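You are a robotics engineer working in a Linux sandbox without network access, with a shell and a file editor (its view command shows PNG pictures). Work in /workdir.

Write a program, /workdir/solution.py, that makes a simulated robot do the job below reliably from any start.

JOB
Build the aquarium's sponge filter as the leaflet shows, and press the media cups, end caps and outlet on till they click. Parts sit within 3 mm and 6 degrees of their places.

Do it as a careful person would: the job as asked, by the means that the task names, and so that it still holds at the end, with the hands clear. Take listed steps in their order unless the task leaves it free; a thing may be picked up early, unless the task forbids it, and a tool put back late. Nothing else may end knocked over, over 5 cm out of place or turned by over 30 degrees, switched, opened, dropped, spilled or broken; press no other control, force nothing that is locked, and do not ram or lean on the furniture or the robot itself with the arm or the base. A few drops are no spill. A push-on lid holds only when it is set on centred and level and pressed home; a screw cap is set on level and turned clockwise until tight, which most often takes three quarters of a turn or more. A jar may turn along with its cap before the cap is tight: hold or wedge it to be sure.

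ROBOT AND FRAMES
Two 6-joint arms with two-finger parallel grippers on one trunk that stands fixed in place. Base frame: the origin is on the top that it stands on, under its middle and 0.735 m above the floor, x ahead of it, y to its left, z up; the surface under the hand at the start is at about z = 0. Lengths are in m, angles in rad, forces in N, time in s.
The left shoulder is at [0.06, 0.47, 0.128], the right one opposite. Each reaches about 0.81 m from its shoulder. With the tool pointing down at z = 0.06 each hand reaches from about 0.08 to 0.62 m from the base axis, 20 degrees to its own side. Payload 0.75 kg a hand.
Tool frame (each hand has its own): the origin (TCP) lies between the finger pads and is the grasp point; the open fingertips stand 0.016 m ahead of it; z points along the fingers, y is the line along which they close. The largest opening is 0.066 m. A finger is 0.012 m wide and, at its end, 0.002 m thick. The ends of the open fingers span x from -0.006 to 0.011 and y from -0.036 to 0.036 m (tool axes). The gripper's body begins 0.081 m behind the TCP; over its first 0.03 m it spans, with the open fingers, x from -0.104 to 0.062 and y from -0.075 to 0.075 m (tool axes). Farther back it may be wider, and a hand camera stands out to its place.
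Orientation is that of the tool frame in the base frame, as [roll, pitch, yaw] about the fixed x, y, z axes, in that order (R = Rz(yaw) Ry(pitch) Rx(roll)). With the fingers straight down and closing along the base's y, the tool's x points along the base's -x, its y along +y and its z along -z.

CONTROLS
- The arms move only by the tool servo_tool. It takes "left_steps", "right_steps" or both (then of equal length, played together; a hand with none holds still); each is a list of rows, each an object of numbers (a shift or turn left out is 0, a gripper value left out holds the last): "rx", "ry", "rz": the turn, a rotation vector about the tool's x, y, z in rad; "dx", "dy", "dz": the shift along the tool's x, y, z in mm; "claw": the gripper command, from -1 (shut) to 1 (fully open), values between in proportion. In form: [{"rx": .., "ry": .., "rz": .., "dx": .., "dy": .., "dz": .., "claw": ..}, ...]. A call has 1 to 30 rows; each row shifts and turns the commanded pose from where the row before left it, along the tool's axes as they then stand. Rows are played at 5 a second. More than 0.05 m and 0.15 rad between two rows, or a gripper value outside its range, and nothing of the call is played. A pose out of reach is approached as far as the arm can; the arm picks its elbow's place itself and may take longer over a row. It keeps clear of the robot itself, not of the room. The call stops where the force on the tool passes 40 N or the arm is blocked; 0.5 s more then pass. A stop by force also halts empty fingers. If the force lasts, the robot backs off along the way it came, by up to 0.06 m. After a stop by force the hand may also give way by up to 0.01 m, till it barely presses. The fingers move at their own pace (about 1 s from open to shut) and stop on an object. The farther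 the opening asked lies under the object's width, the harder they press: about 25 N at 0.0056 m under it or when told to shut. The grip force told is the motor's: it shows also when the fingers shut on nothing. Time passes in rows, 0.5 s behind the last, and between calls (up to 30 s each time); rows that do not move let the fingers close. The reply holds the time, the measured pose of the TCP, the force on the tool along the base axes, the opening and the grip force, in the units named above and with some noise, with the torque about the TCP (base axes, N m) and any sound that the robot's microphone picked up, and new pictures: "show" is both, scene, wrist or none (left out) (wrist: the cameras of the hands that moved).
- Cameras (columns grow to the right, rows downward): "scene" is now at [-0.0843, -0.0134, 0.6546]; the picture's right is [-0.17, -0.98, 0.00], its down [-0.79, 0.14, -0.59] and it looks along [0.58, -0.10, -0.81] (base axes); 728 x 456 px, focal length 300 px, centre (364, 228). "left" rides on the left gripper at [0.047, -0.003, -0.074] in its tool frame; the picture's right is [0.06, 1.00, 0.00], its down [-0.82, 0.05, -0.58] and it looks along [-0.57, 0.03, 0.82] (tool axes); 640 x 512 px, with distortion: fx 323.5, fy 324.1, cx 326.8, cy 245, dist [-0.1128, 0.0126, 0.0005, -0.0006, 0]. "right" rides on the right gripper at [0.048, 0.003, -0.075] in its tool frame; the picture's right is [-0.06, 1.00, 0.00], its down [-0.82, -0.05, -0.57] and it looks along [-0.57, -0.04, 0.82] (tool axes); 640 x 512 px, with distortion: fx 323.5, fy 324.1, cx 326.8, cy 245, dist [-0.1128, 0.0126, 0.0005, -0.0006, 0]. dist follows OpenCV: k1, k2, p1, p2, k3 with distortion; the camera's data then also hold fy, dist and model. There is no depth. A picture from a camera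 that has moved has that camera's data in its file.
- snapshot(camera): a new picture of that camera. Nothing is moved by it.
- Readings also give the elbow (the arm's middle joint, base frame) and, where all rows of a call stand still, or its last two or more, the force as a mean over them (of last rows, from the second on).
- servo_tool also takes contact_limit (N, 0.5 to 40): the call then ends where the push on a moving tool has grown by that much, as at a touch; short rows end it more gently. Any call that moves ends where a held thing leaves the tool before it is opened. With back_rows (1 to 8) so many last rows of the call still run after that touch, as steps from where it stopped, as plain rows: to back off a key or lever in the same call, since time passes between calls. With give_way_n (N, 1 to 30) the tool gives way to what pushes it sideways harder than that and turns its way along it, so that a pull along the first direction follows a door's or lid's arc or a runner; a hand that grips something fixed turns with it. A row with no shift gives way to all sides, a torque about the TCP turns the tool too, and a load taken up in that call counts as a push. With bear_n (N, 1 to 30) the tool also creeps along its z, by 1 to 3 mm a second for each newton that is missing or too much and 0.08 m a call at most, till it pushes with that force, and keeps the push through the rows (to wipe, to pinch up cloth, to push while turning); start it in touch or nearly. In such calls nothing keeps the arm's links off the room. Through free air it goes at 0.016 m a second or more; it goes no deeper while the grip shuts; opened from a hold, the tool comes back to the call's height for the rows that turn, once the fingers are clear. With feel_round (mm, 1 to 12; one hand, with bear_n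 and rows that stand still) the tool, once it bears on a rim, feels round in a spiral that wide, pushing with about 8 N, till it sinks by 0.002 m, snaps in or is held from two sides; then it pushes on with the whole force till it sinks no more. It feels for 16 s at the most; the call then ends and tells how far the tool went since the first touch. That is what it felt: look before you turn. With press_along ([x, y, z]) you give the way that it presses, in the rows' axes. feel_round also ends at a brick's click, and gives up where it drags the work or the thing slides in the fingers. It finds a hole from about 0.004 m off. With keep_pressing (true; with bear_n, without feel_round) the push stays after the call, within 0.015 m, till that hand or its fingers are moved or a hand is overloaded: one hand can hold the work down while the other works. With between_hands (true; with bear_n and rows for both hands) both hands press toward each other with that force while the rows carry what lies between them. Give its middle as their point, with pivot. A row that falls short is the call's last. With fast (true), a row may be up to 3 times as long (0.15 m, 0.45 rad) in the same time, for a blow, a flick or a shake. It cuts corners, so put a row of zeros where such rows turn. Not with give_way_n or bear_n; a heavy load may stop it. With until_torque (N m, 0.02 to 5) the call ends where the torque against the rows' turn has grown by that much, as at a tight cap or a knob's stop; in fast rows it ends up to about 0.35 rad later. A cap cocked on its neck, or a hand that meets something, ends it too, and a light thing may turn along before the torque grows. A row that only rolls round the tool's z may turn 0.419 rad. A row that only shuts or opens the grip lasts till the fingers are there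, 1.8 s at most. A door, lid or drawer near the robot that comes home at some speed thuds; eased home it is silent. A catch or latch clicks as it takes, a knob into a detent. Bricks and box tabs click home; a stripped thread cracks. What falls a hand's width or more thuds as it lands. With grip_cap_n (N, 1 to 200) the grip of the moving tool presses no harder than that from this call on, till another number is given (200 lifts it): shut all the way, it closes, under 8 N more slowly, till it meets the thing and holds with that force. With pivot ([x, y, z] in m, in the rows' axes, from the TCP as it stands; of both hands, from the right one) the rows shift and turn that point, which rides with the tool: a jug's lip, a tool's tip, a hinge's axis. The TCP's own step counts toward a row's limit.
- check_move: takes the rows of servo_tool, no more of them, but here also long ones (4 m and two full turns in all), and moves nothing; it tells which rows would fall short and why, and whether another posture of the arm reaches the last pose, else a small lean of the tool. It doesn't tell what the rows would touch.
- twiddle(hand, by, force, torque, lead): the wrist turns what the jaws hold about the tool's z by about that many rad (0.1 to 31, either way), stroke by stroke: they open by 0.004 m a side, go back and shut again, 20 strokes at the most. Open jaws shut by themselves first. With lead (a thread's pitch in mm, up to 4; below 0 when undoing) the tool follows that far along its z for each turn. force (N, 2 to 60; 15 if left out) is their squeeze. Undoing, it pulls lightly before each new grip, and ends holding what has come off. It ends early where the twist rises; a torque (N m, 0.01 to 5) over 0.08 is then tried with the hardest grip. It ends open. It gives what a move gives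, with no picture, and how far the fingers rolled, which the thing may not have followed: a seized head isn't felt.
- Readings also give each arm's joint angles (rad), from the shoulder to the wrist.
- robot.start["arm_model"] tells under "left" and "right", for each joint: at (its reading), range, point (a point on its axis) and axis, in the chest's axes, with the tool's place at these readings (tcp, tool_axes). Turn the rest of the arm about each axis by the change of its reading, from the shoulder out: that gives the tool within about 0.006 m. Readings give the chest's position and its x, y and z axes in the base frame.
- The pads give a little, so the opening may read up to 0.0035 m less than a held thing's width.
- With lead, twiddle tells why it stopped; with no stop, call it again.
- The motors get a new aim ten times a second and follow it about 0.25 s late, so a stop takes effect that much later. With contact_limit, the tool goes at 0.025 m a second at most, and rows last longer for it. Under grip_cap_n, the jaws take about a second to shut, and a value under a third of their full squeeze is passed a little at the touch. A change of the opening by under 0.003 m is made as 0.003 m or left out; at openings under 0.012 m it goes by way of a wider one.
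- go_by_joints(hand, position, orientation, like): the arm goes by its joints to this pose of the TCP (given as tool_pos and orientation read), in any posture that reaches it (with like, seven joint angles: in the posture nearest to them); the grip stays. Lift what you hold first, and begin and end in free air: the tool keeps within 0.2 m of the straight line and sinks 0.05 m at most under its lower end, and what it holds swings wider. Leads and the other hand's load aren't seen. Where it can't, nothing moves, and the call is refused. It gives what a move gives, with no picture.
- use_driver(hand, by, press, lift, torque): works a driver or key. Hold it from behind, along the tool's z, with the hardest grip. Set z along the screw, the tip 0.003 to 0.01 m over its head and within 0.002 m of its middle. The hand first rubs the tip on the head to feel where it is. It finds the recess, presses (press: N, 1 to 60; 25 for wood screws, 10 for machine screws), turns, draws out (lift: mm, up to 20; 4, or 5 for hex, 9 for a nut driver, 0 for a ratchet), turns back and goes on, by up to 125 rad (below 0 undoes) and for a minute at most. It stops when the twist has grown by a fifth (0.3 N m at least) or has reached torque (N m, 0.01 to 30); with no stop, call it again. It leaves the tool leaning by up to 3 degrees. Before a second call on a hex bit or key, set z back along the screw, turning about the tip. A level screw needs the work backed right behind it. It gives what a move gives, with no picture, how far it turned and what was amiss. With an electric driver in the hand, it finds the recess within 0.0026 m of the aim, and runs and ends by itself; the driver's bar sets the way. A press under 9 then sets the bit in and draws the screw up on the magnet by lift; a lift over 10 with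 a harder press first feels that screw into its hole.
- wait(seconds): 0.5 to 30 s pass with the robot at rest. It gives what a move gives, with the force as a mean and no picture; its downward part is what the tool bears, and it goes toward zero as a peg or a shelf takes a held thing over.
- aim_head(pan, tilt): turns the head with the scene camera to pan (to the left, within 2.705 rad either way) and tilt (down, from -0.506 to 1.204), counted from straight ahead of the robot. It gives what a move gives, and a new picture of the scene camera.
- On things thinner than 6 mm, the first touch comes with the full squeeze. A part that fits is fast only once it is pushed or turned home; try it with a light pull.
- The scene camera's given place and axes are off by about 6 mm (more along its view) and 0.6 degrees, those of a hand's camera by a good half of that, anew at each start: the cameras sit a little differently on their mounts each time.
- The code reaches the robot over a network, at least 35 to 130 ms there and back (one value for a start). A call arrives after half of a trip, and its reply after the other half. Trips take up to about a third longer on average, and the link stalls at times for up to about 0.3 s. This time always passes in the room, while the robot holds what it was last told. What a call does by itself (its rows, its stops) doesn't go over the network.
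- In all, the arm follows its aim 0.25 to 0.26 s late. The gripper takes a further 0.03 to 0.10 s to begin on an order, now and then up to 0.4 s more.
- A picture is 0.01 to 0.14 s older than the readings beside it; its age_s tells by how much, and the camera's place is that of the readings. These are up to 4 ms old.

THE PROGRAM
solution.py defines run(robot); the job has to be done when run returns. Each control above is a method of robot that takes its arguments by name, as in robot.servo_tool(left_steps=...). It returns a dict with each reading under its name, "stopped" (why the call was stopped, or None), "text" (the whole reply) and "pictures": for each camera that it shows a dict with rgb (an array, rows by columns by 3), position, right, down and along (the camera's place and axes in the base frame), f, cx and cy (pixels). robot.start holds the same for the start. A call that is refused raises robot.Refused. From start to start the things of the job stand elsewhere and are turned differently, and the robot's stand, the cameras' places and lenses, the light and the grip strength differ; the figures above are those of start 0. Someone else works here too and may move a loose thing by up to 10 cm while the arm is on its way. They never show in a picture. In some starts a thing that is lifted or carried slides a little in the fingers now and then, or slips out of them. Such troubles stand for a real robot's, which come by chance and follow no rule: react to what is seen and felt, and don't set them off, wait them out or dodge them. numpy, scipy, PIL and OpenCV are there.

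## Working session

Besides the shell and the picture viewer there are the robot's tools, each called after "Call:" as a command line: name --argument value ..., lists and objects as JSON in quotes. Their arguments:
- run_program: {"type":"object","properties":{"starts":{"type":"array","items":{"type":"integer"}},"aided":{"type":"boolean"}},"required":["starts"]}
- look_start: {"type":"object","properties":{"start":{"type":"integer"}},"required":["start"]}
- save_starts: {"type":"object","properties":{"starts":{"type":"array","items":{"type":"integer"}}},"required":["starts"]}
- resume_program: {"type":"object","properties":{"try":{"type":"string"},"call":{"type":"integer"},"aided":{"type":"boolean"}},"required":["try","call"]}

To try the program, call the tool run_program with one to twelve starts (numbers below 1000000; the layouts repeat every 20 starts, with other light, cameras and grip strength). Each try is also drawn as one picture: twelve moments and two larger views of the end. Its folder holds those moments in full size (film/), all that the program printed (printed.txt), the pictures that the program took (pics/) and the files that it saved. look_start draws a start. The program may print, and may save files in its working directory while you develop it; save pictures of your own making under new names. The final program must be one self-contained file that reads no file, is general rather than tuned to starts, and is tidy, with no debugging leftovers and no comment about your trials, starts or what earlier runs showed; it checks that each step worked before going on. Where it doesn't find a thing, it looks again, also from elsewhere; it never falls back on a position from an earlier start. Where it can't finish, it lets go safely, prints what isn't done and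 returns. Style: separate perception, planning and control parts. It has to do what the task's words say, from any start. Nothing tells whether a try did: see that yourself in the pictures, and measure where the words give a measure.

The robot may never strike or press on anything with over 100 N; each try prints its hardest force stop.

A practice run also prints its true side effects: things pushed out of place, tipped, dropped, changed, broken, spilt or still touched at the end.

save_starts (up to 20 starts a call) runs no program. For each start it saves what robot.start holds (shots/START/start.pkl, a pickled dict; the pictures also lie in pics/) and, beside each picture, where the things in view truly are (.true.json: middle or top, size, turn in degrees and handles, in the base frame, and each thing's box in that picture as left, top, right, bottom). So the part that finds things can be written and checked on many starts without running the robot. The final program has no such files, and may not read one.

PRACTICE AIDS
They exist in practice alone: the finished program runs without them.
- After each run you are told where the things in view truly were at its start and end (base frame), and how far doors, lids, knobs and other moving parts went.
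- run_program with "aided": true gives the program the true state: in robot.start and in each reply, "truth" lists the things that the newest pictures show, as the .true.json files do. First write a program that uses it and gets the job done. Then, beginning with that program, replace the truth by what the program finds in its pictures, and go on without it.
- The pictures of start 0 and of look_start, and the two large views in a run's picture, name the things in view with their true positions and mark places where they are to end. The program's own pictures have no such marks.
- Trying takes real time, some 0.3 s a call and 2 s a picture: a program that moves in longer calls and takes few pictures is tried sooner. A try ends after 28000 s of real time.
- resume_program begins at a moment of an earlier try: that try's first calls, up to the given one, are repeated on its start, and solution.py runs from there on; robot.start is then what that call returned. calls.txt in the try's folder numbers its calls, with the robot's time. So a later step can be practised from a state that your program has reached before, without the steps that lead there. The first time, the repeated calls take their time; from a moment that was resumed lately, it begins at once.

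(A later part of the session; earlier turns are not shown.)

```bash
cd /workdir/dev; cat p7_world.py
```

```text
# ======================================================================
# Perception, part 4: what is known about the robot and the things round it.
# ======================================================================

def tool_reading(reply, side):
    rotation = Rotation.from_euler("xyz", reply[side + "_orientation"]).as_matrix()
    return pose(reply[side + "_tool_pos"], rotation)


def camera_doubt(frame, shift, angle):
    """Covariance of a camera's mounting, which is least sure along its view."""
    axes = both(frame[:3, :3])
    return axes @ spread(np.array([1, 1, 2.2]) * shift, angle) @ axes.T


def jaws(width):
    """The two fingers at an opening, as (shape, pose in the tool's frame)."""
    return [(shape, pose(side * width / 2 * Y)) for side, shape in FINGERS.items()]


class Limb:
    """What is believed about one arm, its hand and its camera."""

    PLAY = spread(0.6, 0.15)

    def __init__(self, belief, start, side):
        self.side, self.width = side, start[side + "_width"]
        self.chain = Chain(start["arm_model"][side], start["chest position"])
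        self.linkage = Linkage(belief, self.chain)
        self.tool = Frame(belief, self.linkage, np.eye(4), self.PLAY)
        self.reading = tool_reading(start, side)
        self.mount = inverse(self.reading) @ Picture(side, start["pictures"][side]).reported
        self.camera = Frame(belief, self.tool, self.mount, camera_doubt(self.mount, 2.2, 0.25))
        self.linkage.set(self.chain.solve(self.reading))

    def follow(self, reading):
        """Takes a new reading of the tool's pose."""
        move = twist_between(self.reading, reading)
        way = np.linalg.norm(move[:3]) + 0.15 * np.linalg.norm(move[3:])
        self.reading = reading
        self.linkage.set(self.chain.solve(reading))
        self.tool.fade(np.exp(-way / 0.15), self.PLAY)
        slot = self.linkage.slot
        self.linkage.belief.covariance[slot, slot] += Linkage.PRIOR * way * 0.001

    def pieces(self, tool=None):
        """The arm as it stands, or with its tool at another pose, as (shape, pose)."""
        tool = self.tool.pose if tool is None else tool
        upper, fore, _ = self.linkage.frames(self.linkage.solve(tool))
        hand = [(PALM, np.eye(4))] + jaws(self.width)
        return [(UPPER_ARM, upper), (FOREARM, fore)] + [(shape, tool @ at) for shape, at in hand]


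class World:
    """The robot and the things round it, kept up to date from readings and pictures."""

    GOOD_MATCH = 0.5
    MOST_SURPRISE = 6.0
    PLAIN_VIEW = 20
    SLACKS = (2.5, 7)

    def __init__(self, start):
        self.belief, self.bodies = Belief(), []
        self.limbs = {side: Limb(self.belief, start, side) for side in ("left", "right")}
        self.head, self.head_reported = Frame(self.belief, self.belief, np.eye(4), np.eye(6)), np.eye(4)

    def read(self, reply):
        for side, limb in self.limbs.items():
            limb.follow(tool_reading(reply, side))
            limb.width = reply[side + "_width"]

    def of_kind(self, kind):
        return [body for body in self.bodies if body.kind is kind]

    @property
    def foot(self):
        return self.of_kind(FOOT)[0]

    def work(self):
        """The foot and all that sits on it."""
        return [body for body in self.bodies if body.kind is FOOT or isinstance(body.parent, Body)]

    def part_on(self, step):
        return next((body for body in self.bodies if body.step is step), None)

    def open_steps(self):
        return [step for step in STEPS if not any(body.step is step and body.home for body in self.bodies)]

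    def vacancies(self):
        """The empty places whose turn it is."""
        steps = [step for step in STEPS if not self.part_on(step)] if self.of_kind(FOOT) else []
        return [step for step in steps if step.kind is steps[0].kind]

    def misfit(self, body, step):
        """How far a part is from a place: sideways, in height, in tilt and in its turn about the vertical."""
        offset = inverse(self.foot.pose @ step.seat) @ body.pose
        yaw = abs(np.arctan2(offset[1, 0], offset[0, 0])) * body.kind.keyed
        return np.hypot(*offset[:2, 3]), offset[2, 3], tilt_of(offset), yaw

    def engaged(self, body, step):
        """Whether a part has gone past the mouth of a place."""
        aside, height, tilt, _ = self.misfit(body, step)
        return body.kind is step.kind and aside < 4 * MM and -5 * MM < height < step.depth - 3 * MM and tilt < 12 * DEG

    def loose(self, *kinds):
        return [body for body in self.bodies if body.kind in kinds and body.parent is self.belief]

    def missing(self):
        return +Counter({kind: kind.count - len(self.of_kind(kind)) for kind in KINDS})

    def shape_of(self, body):
        """A body's shape as it is now: a soft one is squashed to the jaws' opening."""
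        for limb in self.limbs.values():
            if body.kind.soft and body.parent is limb.tool:
                across, loss = body.local[1, :3], max(0, 1 - limb.width / body.kind.grips[0].width)
                shape = copy.copy(body.kind)
                squash = pose(rotation=np.eye(3) - loss * np.outer(across, across))
                shape.solids = [solid.moved(squash) for solid in shape.solids]
                return shape
        return body.kind

    def things(self, but=(), limbs=True):
        """Everything that is known, as (shape, pose)."""
        arms = [piece for limb in self.limbs.values() if limbs and limb not in but for piece in limb.pieces()]
        room = [(TABLE, np.eye(4))] + [(LEAFLET_ROOM, board.pose) for board in self.of_kind(BOARD)]
        return [(self.shape_of(body), body.pose) for body in self.bodies if body not in but] + arms + room

    @staticmethod
    def over(body, spots, margin=0.0):
        """Which of the spots lie above an upright thing."""
        local, half = (spots[:, :2] - body.pose[:2, 3]) @ body.pose[:2, :2], body.kind.points[:, :2].max(0)
        if body.kind.keyed:
            return (np.abs(local) < half + margin).all(1)
        return np.linalg.norm(local, axis=1) < half[0] + margin

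    def level(self, kind, spots):
        """The height of what a thing would rest on at each spot."""
        supports = [] if kind is BOARD else self.of_kind(BOARD)
        if kind in PARTS:
            supports += [body for body in self.work() if body.kind in (FOOT, CUP, SPONGE)]
        result = np.zeros(len(spots))
        for body in supports:
            top = body.pose[2, 3] + (FOOT_TOP if body.kind is FOOT else body.kind.points[:, 2].max())
            result = np.maximum(result, top * self.over(body, spots, 3 * MM if body.kind is BOARD else -3 * MM))
        return result

    def camera_of(self, picture):
        """The frame of the camera that took a picture, brought up to date."""
        if picture.camera in self.limbs:
            limb = self.limbs[picture.camera]
            limb.follow(picture.reported @ inverse(limb.mount))
            return limb.camera
        if not np.allclose(picture.reported, self.head_reported, atol=2e-3):
            self.head_reported = picture.reported
            self.head.place(self.belief, picture.reported, camera_doubt(picture.reported, 5, 0.6))
        return self.head

    def scenery(self, camera, but=()):
        """Everything that is known, as (solids, pose in the camera's frame)."""
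        view = inverse(camera.pose)
        return [(shape.solids, view @ frame) for shape, frame in self.things(but)]

    def match(self, picture, camera, frame, shape, others, slack=np.zeros((6, 6))):
        """Looks for a shape that rides on a frame; a good match goes into the belief.

        `slack` allows for a move that is not known of, and asks for a better match.
        """
        expected = frame.seen_from(camera)[0]
        axes = both(camera.pose[:3, :3].T @ frame.parent.pose[:3, :3])
        unmodelled = spread(0.1 + 2 * shape.reach, 0.1)
        unmodelled[:3, :3] += 0.003 ** 2 * np.outer(expected[:3, 3], expected[:3, 3])
        doubt = frame.doubt_from(camera) + axes @ slack @ axes.T + unmodelled
        match = Match(picture, shape.solids, expected, doubt, others)
        match.good = match.quality > self.GOOD_MATCH + 0.1 * slack.any() and match.surprise < self.MOST_SURPRISE
        if match.good:
            rows, measured = match.evidence()
            frame.loosen(slack)
            frame.measure(camera, measured, rows, np.eye(len(rows)) + rows @ unmodelled @ rows.T)
        return match

    def calibrate(self, picture):
        """Finds how a hand's camera sits on its mount, from the open fingers in its picture."""
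        camera, limb = self.camera_of(picture), self.limbs[picture.camera]
        blades, roots = ([solid.moved(at) for shape, at in jaws(limb.width) for solid in shape.solids[part]]
                         for part in (slice(0, 1), slice(1, None)))
        return self.match(picture, camera, limb.tool, Shape(blades), [(roots, limb.tool.seen_from(camera)[0])])

    def observe(self, picture, bodies):
        """Matches each of the bodies that is in view, the plainest first."""
        camera, matches = self.camera_of(picture), {}
        for body in sorted(bodies, key=lambda body: -self.plainness(picture, camera, body)):
            if self.plainness(picture, camera, body) > 0:
                shape, others = self.shape_of(body), self.scenery(camera, [body])
                matches[body] = self.match(picture, camera, body, shape, others)
                for size in self.SLACKS:
                    if self.contradicts(picture, body, matches[body]):
                        match = self.match(picture, camera, body, shape, others, body.slack(size))
                        matches[body] = match if match.good else matches[body]
        return matches

    def in_plain_view(self, picture, body, match):
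        """Whether enough of a body should show to tell that it is not there."""
        framed = picture.frames(body.kind, body.seen_from(self.camera_of(picture))[0])
        return match.count >= self.PLAIN_VIEW * (1 if framed else 5)

    def contradicts(self, picture, body, match):
        return not match.good and self.in_plain_view(picture, body, match)

    @staticmethod
    def plainness(picture, camera, body):
        """How large a body shows, against how far off it may be in the picture."""
        points = transform(body.seen_from(camera)[0], body.kind.points[::3])
        pixels = picture.project(points)
        pixels = pixels[picture.inside(pixels) & (points[:, 2] > 0.02)]
        if len(pixels) < 4:
            return 0.0
        doubt = np.sqrt(np.trace(body.doubt_from(camera)[:3, :3])) / np.linalg.norm(points, axis=1).mean()
        return np.sqrt(np.ptp(pixels, axis=0).prod()) / (2 + doubt * picture.focal[0])

    def review(self, picture, afresh=(), margin=0.0):
        """Matches everything in view, and looks anew for what is missing or not where it was.

        The bodies in `afresh` are looked for anew in any case.  The search goes as far as
        `margin` beyond the board.  Returns the bodies that were seen.
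        """
        matches = self.observe(picture, self.bodies)
        camera, seen = self.camera_of(picture), {body for body, match in matches.items() if match.good}
        doubted = [body for body in self.loose(FOOT, *PARTS) + [body for body in self.bodies if body.step]
                   if body in matches and (body in afresh or body not in seen)
                   and matches[body].count >= self.PLAIN_VIEW and picture.frames(body.kind, body.seen_from(camera)[0])]
        if not doubted and not self.missing():
            return seen
        riders = [body for body in self.bodies if body.parent in doubted]
        finder = Finder(picture, camera.pose, self.scenery(camera, doubted + riders), self.level)
        doubted = [body for body in doubted if body not in riders]
        gone = [body for body in doubted if body not in seen and finder.refutes(body.kind, body.pose)]
        for body in doubted:
            if body.step and body not in gone:
                finder.accept(body.kind, body.pose)
        self.bodies = [body for body in self.bodies if body.kind is FOOT or body not in gone]
        doubted = [body for body in doubted if body in self.bodies and not body.step]
        known = [Sighting(body.kind, None, body.leaning, body.pose, matches[body].quality,
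                          *finder.gain(body.kind, body.pose)) for body in doubted if body in seen]
        seats = [(step.kind, self.foot.pose @ step.seat) for step in self.vacancies()]

        def region(spots):
            if self.of_kind(BOARD):
                return self.over(self.of_kind(BOARD)[0], spots, margin + 10 * MM)
            return (np.abs(spots[:, :2] - WORK_PLACE) < (0.25, 0.4)).all(1)

        for sighting in finder.find(self.missing() + Counter(body.kind for body in doubted), region, known, seats):
            offsets = {body: np.linalg.norm((body.pose - sighting.frame)[:3, 3])
                       for body in doubted if body.kind is sighting.kind}
            body = min(offsets, key=offsets.get, default=None)
            if body and self.missing()[body.kind] and offsets[body] > 3 * body.kind.reach:
                body = None
            doubted = [other for other in doubted if other is not body]
            if sighting.rest is not None:
                seen.add(self._take_in(picture, camera, sighting, inverse(finder.view) @ sighting.frame, body))
        return seen

    def _take_in(self, picture, camera, sighting, seen, body):
        """Puts a body, a new one if none is given, where it was sighted."""
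        kind, rest, leaning, frame = sighting[:4]
        if kind in (FOOT, BOARD) and frame[0, 0] < 0:
            rest, frame, seen = (each @ about(Z, np.pi) for each in (rest, frame, seen))
        if body is None:
            body = Body(kind, self.belief, self.belief, frame, np.eye(6))
            self.bodies.append(body)
        leaning = leaning or kind in PARTS and transform(rest, kind.points)[:, 2].min() > 2 * BOARD_TOP
        body.rest(frame if leaning else rest, 10, leaning)
        along_view = block_diag(0.02 ** 2 * np.outer(seen[:3, 3], seen[:3, 3]), np.zeros((3, 3)))
        body.measure(camera, seen, np.eye(6), spread(1.5 + 10 * kind.reach, 3) + along_view)
        self.observe(picture, [body])
        for step in self.vacancies():
            if self.engaged(body, step):
                body.attach(self.foot)
                body.step, body.home = step, kind.soft
        return body
```

```bash
cd /workdir/dev; cat p8_plan.py
```

```text
# ======================================================================
# Planning: how to hold a part, with which arm, from where to watch, and the way there.
# ======================================================================

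class Stuck(Exception):
    """The work cannot go on in the way that was tried."""


JAW_PLAY = 6.5 * MM
STAND_OFF = 55 * MM
HOVER = 22 * MM
PITCHES = np.arange(-170, 181, 10) * DEG
SIGHT_LINE = np.array([-np.sin(14 * DEG), 0, np.cos(14 * DEG)])

Hold = namedtuple("Hold", "tools width cost")
Carry = namedtuple("Carry", "cost limb width take put")
NO_CARRY = Carry(np.inf, None, None, None, None)


def opening_for(width):
    return min(width + 2 * JAW_PLAY, WIDEST)


def backed_off(tool, distance):
    """The tool drawn up and back from where it holds a part."""
    return shifted(tool, distance * unit(Z - tool[..., :3, 2]))


@cache
def holds_of(kind):
    """The ways to hold a part.  Each lists tool poses, in the part's frame, that are all alike."""
    holds = []
    for grip, pitch, shallow in product(kind.grips, PITCHES, (False, True)):
        pad = PAD + shallow * 3 * MM * Z
        tools = grip.frames @ about(Y, np.pi - pitch) @ pose(-pad)
        holds += [Hold(alike, grip.width, grip.cost + 1.5 * shallow)
                  for alike in (tools[:, None] if kind.keyed else [tools])]
    return holds


def hold_on(body, width):
    """The hold that a hand has on a part."""
    tool = inverse(body.local)
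    if body.kind.keyed:
        return Hold(tool[None], width, 0)
    return Hold(ALL_ROUND @ about(Z, np.arctan2(tool[0, 1], tool[1, 1])) @ tool, width, 0)


def squared(kind, frame):
    """The pose of a round part that lies, rolled so that its y is level."""
    if kind.keyed or abs(frame[2, 2]) > 0.95:
        return frame
    return frame @ about(Z, np.arctan2(frame[2, 1], frame[2, 0]))


def clearance(limb, angles, width, obstacles, load=()):
    """For each obstacle and posture, the gap as a share of what is wanted.

    More room is wanted round the hand's body and the arm than round the fingertips.
    """
    upper, fore, tool = limb.linkage.frames(angles)
    hand = np.vstack([transform(at, shape.points) for shape, at in [(PALM, np.eye(4))] + jaws(width)])
    clouds = [(transform(tool, hand), np.clip(6 * MM - 0.12 * hand[:, 2], 0, 22 * MM)),
              (transform(fore, FOREARM.points), 22 * MM), (transform(upper, UPPER_ARM.points), 22 * MM)]
    clouds += [(transform(tool @ at, shape.points), 4 * MM) for shape, at in load]
    shares = np.full((len(obstacles), len(angles)), 9.0)
    for points, wanted in clouds:
        low, high = points.min(1) - FAR, points.max(1) + FAR
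        for index, (shape, frame) in enumerate(obstacles):
            corners = transform(frame, shape.points)
            near = ((low < corners.max(0)) & (high > corners.min(0))).all(1)
            if near.any():
                local = transform(inverse(frame), points[near])
                gaps = np.min([solid.gap(local) for solid in shape.solids], 0)
                share = np.where(gaps < FAR, gaps / wanted, 9).min(1)
                shares[index, near] = np.minimum(shares[index, near], share)
    return shares


def awkwardness(limb, tools):
    """What tool poses cost whatever stands round them: joints near their ends, twist and slant."""
    angles = limb.linkage.solve(tools)
    room, slant = limb.chain.room(angles), np.arccos(np.clip(-tools[..., 2, 2], -1, 1))
    cost = (2 * np.clip(1 - room / (20 * DEG), 0, 1) ** 2 + 0.3 * angles[..., 3] ** 2
            + ((slant - 25 * DEG) / (35 * DEG)) ** 2)
    return np.where((room > 0) & (slant < 82 * DEG) & (np.abs(tools[..., 2, 1]) < 0.35), cost, np.inf)


def crowding(limb, tools, width, obstacles):
    """What tool poses cost for being close to obstacles."""
    angles = limb.linkage.solve(tools)
    shares = clearance(limb, angles, width, obstacles)
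    cost = np.where(shares > 0.45, np.clip(1.6 - shares, 0, None) ** 2, np.inf).sum(0)
    return np.where(limb.chain.room(angles) > 0, cost, np.inf)


class Site:
    """A part at some pose among obstacles, with the height by which it has to come and go.

    Tool poses like the `shunned` ones, which have failed before, cost extra.
    """

    def __init__(self, kind, frame, obstacles, rise=HOVER, shunned=()):
        self.kind, self.frame, self.rise = kind, squared(kind, frame), rise
        self.obstacles, self.shunned = obstacles, shunned
        self.least, self.best = cache(self._least), cache(self._best)

    def _least(self, limb):
        """For each hold, a cost that it cannot fall below."""
        return awkwardness(limb, self.frame @ np.array([hold.tools for hold in holds_of(self.kind)])).min(1)

    def _best(self, limb, index):
        return self.judge(limb, holds_of(self.kind)[index])

    def judge(self, limb, hold):
        """The least cost of a hold, with the way in and out, and the tool's pose for it."""
        tools = self.frame @ hold.tools
        costs, obstacles = awkwardness(limb, tools), self.obstacles + [(self.kind, self.frame)]
        for failed in self.shunned:
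            costs += np.exp(-(((tools - failed)[:, :3] / (0.6, 0.6, 0.6, 20 * MM)) ** 2).sum((1, 2)))
        for stage in (tools, backed_off(tools, STAND_OFF / 2), backed_off(tools, STAND_OFF),
                      shifted(tools, self.rise * Z)):
            possible = np.isfinite(costs)
            if possible.any():
                costs[possible] += crowding(limb, stage[possible], opening_for(hold.width), obstacles)
        return costs.min(), tools[costs.argmin()]


def plan_carry(limbs, take, put, limit=np.inf):
    """The best way to bring a part from one site to another, if one costs less than the limit."""
    holds, best = holds_of(take.kind), NO_CARRY
    options = [(hold.cost + take.least(limb)[index] + put.least(limb)[index], index, limb)
               for limb in limbs for index, hold in enumerate(holds)]
    for least, index, limb in sorted(options, key=lambda option: option[0]):
        if least >= limit:
            break
        taking, start = take.best(limb, index)
        if least - take.least(limb)[index] + taking < limit:
            putting, end = put.best(limb, index)
            if holds[index].cost + taking + putting < limit:
                limit = holds[index].cost + taking + putting
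                best = Carry(limit, limb, holds[index].width, start, end)
    return best


def viewpoints(limb, target, slant, obstacles, screens, across):
    """Tool poses, the best first, from which the hand's camera sees round a point.

    It looks about `slant` from straight down, and rather not along the direction `across`.
    """
    heading, pitch, distance = (a.ravel() for a in np.meshgrid(
        np.arange(0, 360, 15) * DEG, np.arange(-30, 61, 15) * DEG, (0.16, 0.2, 0.25)))
    back = shifted(np.tile(np.eye(4), (len(pitch), 1, 1)), -limb.mount[:3, 3] - distance[:, None] * SIGHT_LINE)
    tools = shifted(about(Z, heading) @ about(Y, np.pi - pitch) @ back, target)
    looks = tools[:, :3, :3] @ SIGHT_LINE
    costs = (0.5 * awkwardness(limb, tools) + ((np.arccos(-looks[:, 2]) - slant) / (25 * DEG)) ** 2
             + 15 * distance + 3 * (unit(looks * (1, 1, 0)) @ across) ** 2)
    marks = target + np.random.default_rng(0).uniform(-15 * MM, 15 * MM, (40, 3))
    judged = np.zeros(len(tools), bool)
    while costs.min() < np.inf:
        index = costs.argmin()
        if judged[index]:
            costs[index] = np.inf
            yield tools[index]
        else:
            eye = transform(tools[index], limb.mount[:3, 3])
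            depth = cast([(shape.solids, shifted(frame, -eye)) for shape, frame in screens], unit(marks - eye))[1]
            costs[index] += 8 * np.mean(depth < distance[index] - 35 * MM)
            costs[index] += crowding(limb, tools[index, None], limb.width, obstacles)[0]
            judged[index] = True


def route(limb, goal, obstacles, load=()):
    """Postures that lead to the goal posture, rising and drawing back as far as needed to clear everything."""
    linkage, chain = limb.linkage, limb.chain
    ends = np.array([linkage.angles, goal])
    tools, best = linkage.frames(ends)[2], (0.0, None)
    for retreat, height in product((0, 0.06, 0.12), np.r_[0, np.arange(0.12, 0.42, 0.04)]):
        vias = shifted(tools, -retreat * tools[:, :3, 2])
        vias[:, 2, 3] = np.maximum(vias[:, 2, 3], height)
        vias = vias[np.abs(vias - tools).max((1, 2)) > 0]
        corners = np.array([ends[0], *np.clip(linkage.solve(vias), chain.LOW, chain.HIGH), ends[1]])
        path, way = resample(chain, corners, 12 * MM)
        shares = clearance(limb, path, limb.width, obstacles, load).min(0)
        near_ends = np.minimum(shares[0] + way / 0.03, shares[-1] + (way[-1] - way) / 0.03)
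        if (shares >= np.minimum(0.85 * near_ends - 0.1, 4)).all():
            return corners
        spare = (shares - np.minimum(near_ends - 0.4, 0.4)).min()
        if spare > best[0]:
            best = spare, corners
    return best[1]


def resample(chain, corners, step, ease=False):
    """Postures along straight joint moves between corners, about a step of the hand apart."""
    fine = np.vstack([np.linspace(a, b, 30) for a, b in zip(corners, corners[1:])])
    probes = transform(chain.tool(fine), 0.25 * np.array([0 * X, -Z, 0.7 * X, 0.7 * Y]))
    way = np.r_[0, np.cumsum(np.linalg.norm(np.diff(probes, axis=0), axis=2).max(1))]
    marks = np.linspace(0, 1, int(way[-1] / step * (1.3 if ease else 1)) + 2)
    marks = way[-1] * (marks - ease * 0.1 * np.sin(2 * np.pi * marks))
    return np.array([np.interp(marks, way, column) for column in fine.T]).T, marks


class Fitting:
    """A held part and its place, which rides on another body."""

    def __init__(self, limb, body, base, seat):
        self.limb, self.body, self.base, self.seat = limb, body, base, seat
        self.planned = limb.tool.pose

    def plan(self, width, obstacles, rise):
        """Chooses the tool's pose for the way in which the part now sits in the hand."""
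        site = Site(self.body.kind, self.base.pose @ self.seat, obstacles, rise)
        cost, tool = site.judge(self.limb, hold_on(self.body, width))
        if cost < np.inf:
            self.planned = tool
        return cost

    def tool(self, height):
        """The tool's pose that holds the part square to its place and so far above it."""
        seat = self.base.pose @ self.seat
        if not self.body.kind.keyed:
            part = (self.planned @ self.body.local)[:3, :3]
            seat = pose(seat[:3, 3], turn_between(part[:, 2], seat[:3, 2]) @ part)
        return shifted(seat, height * Z) @ inverse(self.body.local)

    def height(self):
        return self.body.pose[2, 3] - (self.base.pose @ self.seat)[2, 3]

    def tip(self):
        """The middle of the part's underside, in the tool's frame."""
        return self.body.local[:3, 3]


Move = namedtuple("Move", "step body carry spot")


class Strategy:
    """Chooses the next move.  A part that could not go straight to its place is first set down anew."""

    AWKWARD = 4.5

    def __init__(self, world):
        self.world, self.limbs = world, list(world.limbs.values())
        self.shunned, self.relays = [], Counter()

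    def candidates(self, step):
        """The parts that could go to a place; one that sits on it or lies on the work has to go first."""
        world = self.world
        if world.part_on(step):
            return [world.part_on(step)]
        loose = world.loose(step.kind)
        return [body for body in loose if world.over(world.foot, transform(body.pose, body.kind.points)).any()] or loose

    def forecast(self):
        """For each open step the best move, and the site to which it leads."""
        world, used, fitted = self.world, [], []
        for step in world.open_steps():
            best, put, seat = Move(step, None, NO_CARRY, None), None, world.foot.pose @ step.seat
            for body in [body for body in self.candidates(step) if body not in used] or world.loose(step.kind):
                if body not in used:
                    obstacles = world.things(used + [body], limbs=False) + fitted
                    take = Site(step.kind, body.pose, obstacles, HOVER, self.shunned)
                    site = Site(step.kind, seat, obstacles, step.depth + HOVER, self.shunned)
                    carry = plan_carry(self.limbs, take, site, best.carry.cost)
                    if best.body is None or carry.cost < best.carry.cost:
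                        best, put = Move(step, body, carry, None), site
            yield best, put
            used.append(best.body)
            fitted.append((step.kind, seat))

    def next_move(self):
        """The move for the first open step, unless a part had better be set down anew while there is room."""
        first = None
        for move, put in self.forecast():
            first = first or move
            if move.body and not move.body.step and move.carry.cost > self.AWKWARD and self.relays[move.body] < 3:
                relay = self.relay(move, put)
                if relay.spot is not None:
                    return relay
        return first

    def relay(self, move, put):
        """A move that sets the part down where it is easier to take when its turn comes."""
        kind, limit, best = move.body.kind, move.carry.cost - 1, move
        obstacles = self.world.things([move.body], limbs=False)
        take = Site(kind, move.body.pose, obstacles, HOVER, self.shunned)
        for frame in self.resting_places(move.body):
            onward = plan_carry(self.limbs, Site(kind, frame, put.obstacles), put, limit)
            if onward.limb:
                there = plan_carry(self.limbs, take, Site(kind, frame, obstacles), 3 * (limit - onward.cost))
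                if there.limb:
                    limit, best = onward.cost + there.cost / 3, Move(move.step, move.body, there, frame)
        return best

    def aside(self, move):
        """A move that gets rid of the held part, leaving it upright if it can."""
        body, options = move.body, []
        obstacles = self.world.things([body], limbs=False)
        for frame in self.resting_places(body):
            cost, tool = Site(body.kind, frame, obstacles).judge(move.carry.limb, hold_on(body, move.carry.width))
            options.append((cost + 3 * (not upright(frame)), tool, frame))
        cost, tool, frame = min(options, key=lambda option: option[0])
        if cost == np.inf:
            raise Stuck("there is no place to set the %s down" % body.kind.name)
        return move._replace(carry=move.carry._replace(put=tool), spot=frame)

    def resting_places(self, body):
        kind = body.kind
        return [pose(spot) @ about(Z, yaw) @ rest
                for spot, rest in product(self.free_spots(body), kind.rests[:kind.steady])
                for yaw in (np.arange(0, 360, 30) * DEG if kind.keyed or not upright(rest) else [0])]

    def free_spots(self, body):
        """The roomiest place on the board to either side of the foot, the nearer one first."""
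        board = self.world.of_kind(BOARD)[0].pose
        grid = np.array([(x, y, 0) for x in np.arange(-0.11, 0.06, 0.015) for y in np.arange(-0.34, 0.35, 0.02)])
        spots = transform(board, grid)
        others = np.vstack([transform(other.pose, other.kind.points) for other in self.world.bodies
                            if other is not body and other.kind is not BOARD])
        room = np.linalg.norm(spots[:, None, :2] - others[:, :2], axis=2).min(1)
        merit = np.minimum(room, 0.11) - 0.2 * np.hypot(spots[:, 0] - 0.32, np.abs(spots[:, 1]) - 0.2)
        chosen = [spots[np.where(side * grid[:, 1] > 0, merit, -1).argmax()] for side in (-1, 1)]
        return sorted(chosen, key=lambda spot: np.linalg.norm(spot - body.pose[:3, 3]))
```

```bash
cd /workdir/dev; cat p9_control.py; cat harness.py
```

```text
# ======================================================================
# Control, part 1: moving a soft arm exactly.
# ======================================================================

def claw_for(width):
    return float(np.clip(2 * width / WIDEST - 1, -1, 1))


class Arm:
    """Drives one arm.  Its joints trail their aims by friction and load; both are made up for."""

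    FRICTION = np.array([0.11, 0.72, 0.42, 0.1, 0.22, 0.12]) * DEG
    DROOP = np.array([0, -1.55, -0.55, 0, -0.1, 0]) * DEG
    STIFFNESS = np.array([60, 265, 227, 45, 45, 20])
    SOFT_GRIP, FIRM_GRIP = 4, 200
    SQUASH = 7 * MM
    MOST_ROWS = 30

    def __init__(self, robot, world, limb):
        self.robot, self.world, self.limb, self.chain = robot, world, limb, limb.chain
        self.aim, self.clicks, self.least_width = self._aims(limb.linkage.read, 0), 0, 0.0

    def _aims(self, postures, leads):
        return postures + leads + self.DROOP * self.chain.weight(postures)

    def _lead(self):
        """By how much the joints' aims are ahead of them."""
        return self.aim - self._aims(self.limb.linkage.read, 0)

    def _send(self, rows, **options):
        """Plays rows and takes in the readings.  Returns why they were stopped, if they were."""
        reply = self.robot.servo_tool(**{self.limb.side + "_steps": rows}, **options)
        self.world.read(reply)
        self.clicks += any(sound in str(reply.get("heard")) for sound in ("snap", "click"))
        if reply["stopped"]:
            read = self.limb.linkage.read
            self.aim = read if "now the measured" in reply["stopped"] else self._aims(read, 0)
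            if "left the tool" in reply["stopped"]:
                self.least_width = 0.0
        return reply["stopped"]

    def holds(self):
        """Whether the jaws are still held apart by what they gripped."""
        return self.limb.width > self.least_width > 0

    def _play(self, postures, leads, free, width=None):
        """Aims at each of the postures (as read) in turn, each with its lead on the joints."""
        aims, rows = np.vstack([self.aim, self._aims(postures, leads)]), []
        tools = self.chain.tool(aims)
        for before, after in zip(tools, tools[1:]):
            step = twist_between(np.eye(4), inverse(before) @ after)
            count = int(max(np.linalg.norm(step[:3]) / 0.045, np.linalg.norm(step[3:]) / 0.14)) + 1
            values = step / count / np.r_[[MM] * 3, [1] * 3]
            rows += [dict(zip(("dx", "dy", "dz", "rx", "ry", "rz"), map(float, values))) for _ in range(count)]
        if width is not None:
            rows[0]["claw"] = claw_for(width)
        for first in range(0, len(rows), self.MOST_ROWS):
            if stopped := self._send(rows[first:first + self.MOST_ROWS]):
                raise Stuck("the %s arm %s" % (self.limb.side, stopped))
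        self.aim = aims[-1]
        if free:
            lead = self._lead()
            self.aim = self.aim - 0.6 * (lead - np.clip(lead, -self.FRICTION, self.FRICTION))
        if self.least_width and not self.holds():
            raise Stuck("the %s hand has lost its part" % self.limb.side)

    def _postures(self, tools):
        return self.limb.linkage.solve(tools @ inverse(self.limb.tool.local))

    def _against_friction(self, trend):
        return self.FRICTION * np.tanh(trend / (0.12 * DEG))

    def follow(self, corners, step, free=True, width=None):
        """Goes through true postures at a step of the hand per row."""
        path = self.limb.linkage.as_read(resample(self.chain, corners, step, ease=True)[0])
        index = np.r_[:len(path), len(path) - 1]
        trend = path[np.minimum(index + 2, len(path) - 1)] - path[np.maximum(index - 2, 0)]
        self._play(path[index], self._against_friction(trend), free, width)

    def glide(self, tool, step=10 * MM, **options):
        """Goes to a true pose of the tool along a straight line."""
        start = self.limb.tool.pose
        twist = twist_between(start, tool)
        shares = np.linspace(0, 1, int(np.linalg.norm(twist[:3]) / (10 * MM)) + 2)
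        self.follow(self._postures(np.array([nudged(start, share * twist) for share in shares])), step, **options)

    def settle(self, tool, point, within, tries=4, **options):
        """Corrects the tool's pose till a point that rides on it is close enough, sideways above all."""
        for _ in range(tries):
            miss = transform(tool, point) - transform(self.limb.tool.pose, point)
            if np.hypot(*miss[:2]) < within and abs(miss[2]) < 2.5 * within:
                return
            self.glide(tool, 5 * MM, **options)

    def lean(self, tool, point, force):
        """Keeps the tool at a true pose, and bears straight down on a point that rides on it."""
        angles = self._postures(tool)
        slopes = lever(tool[:3, :3] @ point) @ self.chain.jacobian(angles)
        down = np.r_[-Z, 0, 0, 0]
        lead = force * slopes.T @ down / self.STIFFNESS
        if force > 0:
            lead += self._against_friction(np.linalg.solve(slopes, 3 * MM * down))
        posture = self.limb.linkage.as_read(angles)
        former = self.aim - self._aims(posture, 0)
        self._play(np.array([posture] * 5), np.array([(former + lead) / 2] + [lead] * 4), free=False)

    def relax(self):
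        """Stops pressing on whatever the hand or its load touches."""
        self.lean(self.limb.tool.pose, PAD, 0)

    def open(self, width):
        self.least_width = 0.0
        self._send([{"claw": claw_for(width)}])

    def grip(self, width, soft):
        """Shuts the jaws on something this wide, a soft thing only slightly.  Tells whether it is there."""
        if soft:
            for opening in (width + 2 * MM, width - self.SQUASH):
                self._send([{"claw": claw_for(opening)}], grip_cap_n=self.SOFT_GRIP)
            self._send([{}] * 6)
        else:
            self._send([{"claw": -1.0}], grip_cap_n=self.FIRM_GRIP)
        self.least_width = width - (20 if soft else 5) * MM
        return self.holds() and self.limb.width < width + 3 * MM


# ---------------- development harness (not part of the final program) ----------------
import builtins, pickle, time, json, os, sys, traceback
np.set_printoptions(precision=2, suppress=True, linewidth=200)
LOG = []; STATE = dict(n=0, t=0, truth=None)
def say(*a):
    with open('say.txt', 'a') as f: builtins.print('[%d]' % STATE['n'], *a, file=f)
def mmdeg(t): return np.r_[t[:3] / MM, t[3:] / DEG]
class Proxy:
    def __init__(s, robot, start=None): s._r = robot; s.start = start or robot.start; s.Refused = robot.Refused
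    def __getattr__(s, name):
        f = getattr(s._r, name)
        def call(*a, **k):
            o = f(*a, **k); STATE['n'] += 1; STATE['last'] = o; STATE['t'] = o.get('time_s', STATE['t'])
            if 'truth' in o and o['truth']: STATE['truth'] = o['truth']
            LOG.append((name, k, {**o, 'pictures': {c: {x: v for x, v in p.items() if x != 'rgb'} for c, p in (o.get('pictures') or {}).items()}}))
            extra = [l for l in o['text'].split('\n') if not l.startswith(('time_s', 'left', 'right', 'chest', 'head', 'stops so', 'stopped'))] if name != 'snapshot' else []
            if o.get('stopped') or extra: say('   <<', name, o.get('stopped'), extra)
            return o
        return call
def overlay(world, picture, name):
    cam = world.camera_of(picture); sc = 1.5
    im = cv2.resize((255 * (picture.rgb / 255) ** 0.7).astype(np.uint8)[..., ::-1], None, fx=sc, fy=sc, interpolation=cv2.INTER_CUBIC)
    for b in world.bodies:
        if world.plainness(picture, cam, b) > 0:
            for p in Outline(picture, b.kind.solids, b.seen_from(cam)[0], world.scenery(cam, [b]), spacing=5).pixels:
                cv2.circle(im, tuple(np.round(((p + .5) * sc - .5) * 16).astype(int)), 12, (0, 0, 255), -1, cv2.LINE_AA, 4)
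    if picture.camera != 'scene': im = cv2.rotate(im, cv2.ROTATE_180)
    cv2.putText(im, name, (5, 22), 0, 0.7, (0, 255, 255), 2)
    cv2.imwrite('ov_%s.jpg' % name, im, [cv2.IMWRITE_JPEG_QUALITY, 85])
_observe = World.observe
def observe(self, picture, bodies):
    m = _observe(self, picture, bodies)
    if len(bodies) > 1: say('  see', picture.camera, ' '.join('%s%s:%.2f/%d/%.1f' % ('' if x.good else '!', b.kind.name.split()[-1][:4], x.quality, x.count, x.surprise) for b, x in m.items() if x.count and (len(bodies) < 13 and b.parent is not self.belief or not x.good or x.surprise > 4)))
    if not os.environ.get('NOOV'): overlay(self, picture, '%03d%s' % (STATE['n'], picture.camera[0]))
    return m
World.observe = observe
TRUE_KINDS = {'strainer': STRAINER, 'filter sponge': SPONGE, 'lift tube': TUBE, 'media cup': CUP, 'end cap': CAP, 'outlet': OUTLET, 'weighted filter foot': FOOT, 'work board': BOARD}
def true_line(kinds=None):
    return '; '.join('%s %s t%s' % (t['name'].split()[-1], np.round(np.array(t['centre']) * 1000).astype(int).tolist(), t['tilt']) for t in STATE['truth'] or [] if kinds is None or TRUE_KINDS.get(t['name']) in kinds)
class _P(pickle.Pickler):
    def persistent_id(s, o):
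        if isinstance(o, Proxy): return 'robot'
        if isinstance(o, Step): return 'STEPS[%d]' % STEPS.index(o)
        if isinstance(o, (Shape, type)) and not getattr(o, 'own', False):
            for k, v in globals().items():
                if v is o: return k
def checkpoint(obj, name):
    obj.__dict__.pop('survey', None)
    with open('ck_%s_%d.pkl' % (name, STATE['n']), 'wb') as f: _P(f).dump((obj, STATE['n']))
def restore(path, robot):
    class U(pickle.Unpickler):
        def persistent_load(s, k): return robot if k == 'robot' else eval(k)
    obj, STATE['n'] = U(open(path, 'rb')).load()
    for b in getattr(obj, 'world', obj).bodies: b.__dict__.setdefault('leaning', False)
    return obj

def nm(b): return b.kind.name.split()[-1][:4]
def wrap(cls, name, before=None, after=None):
    f = getattr(cls, name)
    def g(self, *a, **k):
        if before: before(self, *a, **k)
        r = f(self, *a, **k)
        if after: after(self, r, *a, **k)
        return r
    setattr(cls, name, g)
def rel(body, base, seat):
    T = inverse(base.pose @ seat) @ body.pose
    return np.r_[T[:3, 3] / MM, T[:2, 2] / DEG, np.arctan2(T[1, 0], T[0, 0]) / DEG if body.kind.keyed else 0].round(1)
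def armlog(tag):
    def f(arm, r, *a, **k):
        o = STATE['last']; h = arm.limb.side; ft = STATE.get('fit')
        if ft and ft.limb is arm.limb and ft.body.parent is arm.limb.tool and ft.height() < 0.1:
            say('    ', tag, a[2] if tag == 'lean' else '', rel(ft.body, ft.base, ft.seat), 'F', o[h + '_ft_force'], 'w', o[h + '_width'], o[h + '_grip_force'])
    return f
def install():
    wrap(World, '_take_in', after=lambda w, b, p, c, s, *a: say('   found' if STATE['n'] < 13 else '   new', nm(b), (transform(b.pose, b.kind.centre) / MM).round(), 't%d' % (tilt_of(b.pose) / DEG), '%.2f/%.2f' % (s.share, s.quality), 'ON SEAT' if b.step else 'leaning' if b.leaning else '', true_line([b.kind])))
    wrap(Arm, 'glide', after=armlog('glide')); wrap(Arm, 'lean', after=armlog('lean'))
    wrap(Arm, 'grip', after=lambda a, r, w, s: say('   grip', round(w / MM), '->', a.limb.width, STATE['last'][a.limb.side + '_grip_force']))
    def refuted(f, r, kind, frame):
        shown, _, paint, _ = f._cover(kind, frame); m = f.misfits[paint, shown][paint > 1]
        say('   refute', f.picture.camera, kind.name, r, len(m), 'misfit %.2f share %.2f' % (m.mean() if len(m) else 0, f.gain(kind, frame)[1]), (transform(frame, kind.centre) / MM).round(), true_line([kind]))
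    wrap(Finder, 'refutes', after=refuted)
    wrap(Job, 'take', before=lambda j, m: (STATE.update(p0=m.body.pose, fit=None), say('TAKE', nm(m.body), m.carry.limb.side, 'cost %.1f slants %d %d w %d' % (m.carry.cost, 180 - tilt_of(m.carry.take) / DEG, 180 - tilt_of(m.carry.put) / DEG, m.carry.width / MM), 'relay' if m.spot is not None else 'in place' if m.body.step else '', (transform(m.body.pose, m.body.kind.centre) / MM).round(), 't%d' % (tilt_of(m.body.pose) / DEG), true_line([m.body.kind]))))
    wrap(Job, 'lift', after=lambda j, r, m: say('  in hand', mmdeg(twist_between(inverse(m.carry.take) @ STATE['p0'], m.body.local)).round(1)))
    wrap(Job, 'recover', before=lambda j: say('RECOVER', true_line([j.move.body.kind])))
    wrap(Job, 'search', before=lambda j: say('SEARCH', {k.name: v for k, v in j.world.missing().items()}))
    wrap(Job, 'check', after=lambda j, r, m, c, w: say('CHECK', nm(m.body), 'click', c, 'home', m.body.home, rel(m.body, j.world.foot, m.step.seat), true_line([m.body.kind, FOOT])))
    wrap(Fitting, '__init__', after=lambda f, r, *a: STATE.update(fit=f))
    def sighted(j, r, limbs, body):
        ft = STATE.get('fit')
        if ft and ft.body is body and (ft.height() < .1): say('   sight', len(limbs), rel(body, ft.base, ft.seat), 'sd', mmdeg(np.sqrt(np.diag(body.doubt_from(ft.base)))).round(1), true_line([body.kind, FOOT]))
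    wrap(Job, 'sight', after=sighted)
    def overlooked(j):
        if j.move is None and STATE['n'] > 5: checkpoint(j, 'adv'); say('ROUND open', len(j.world.open_steps()), 't', STATE.get('t'), 'cpu %.0f' % time.process_time())
    wrap(Job, 'overlook', before=overlooked)
    globals()['print'] = lambda *a: (say('TROUBLE', *a), builtins.print(str(a[0])[:70]))
def run(robot):
    install(); proxy = Proxy(robot); STATE['last'] = robot.start
    try:
        if RESUME: j = restore(RESUME, proxy); j.survey = lambda: None; j.MOST_MOVES = MOVES
        else: j = Job(proxy); j.MOST_MOVES = MOVES
        try: j.run()
        finally: j.__dict__.pop('survey', None)
    except Exception: say(traceback.format_exc()); print(traceback.format_exc()[-70:])
    finally: pickle.dump(LOG, open('log.pkl', 'wb'))
RESUME = None
MOVES = 30
```

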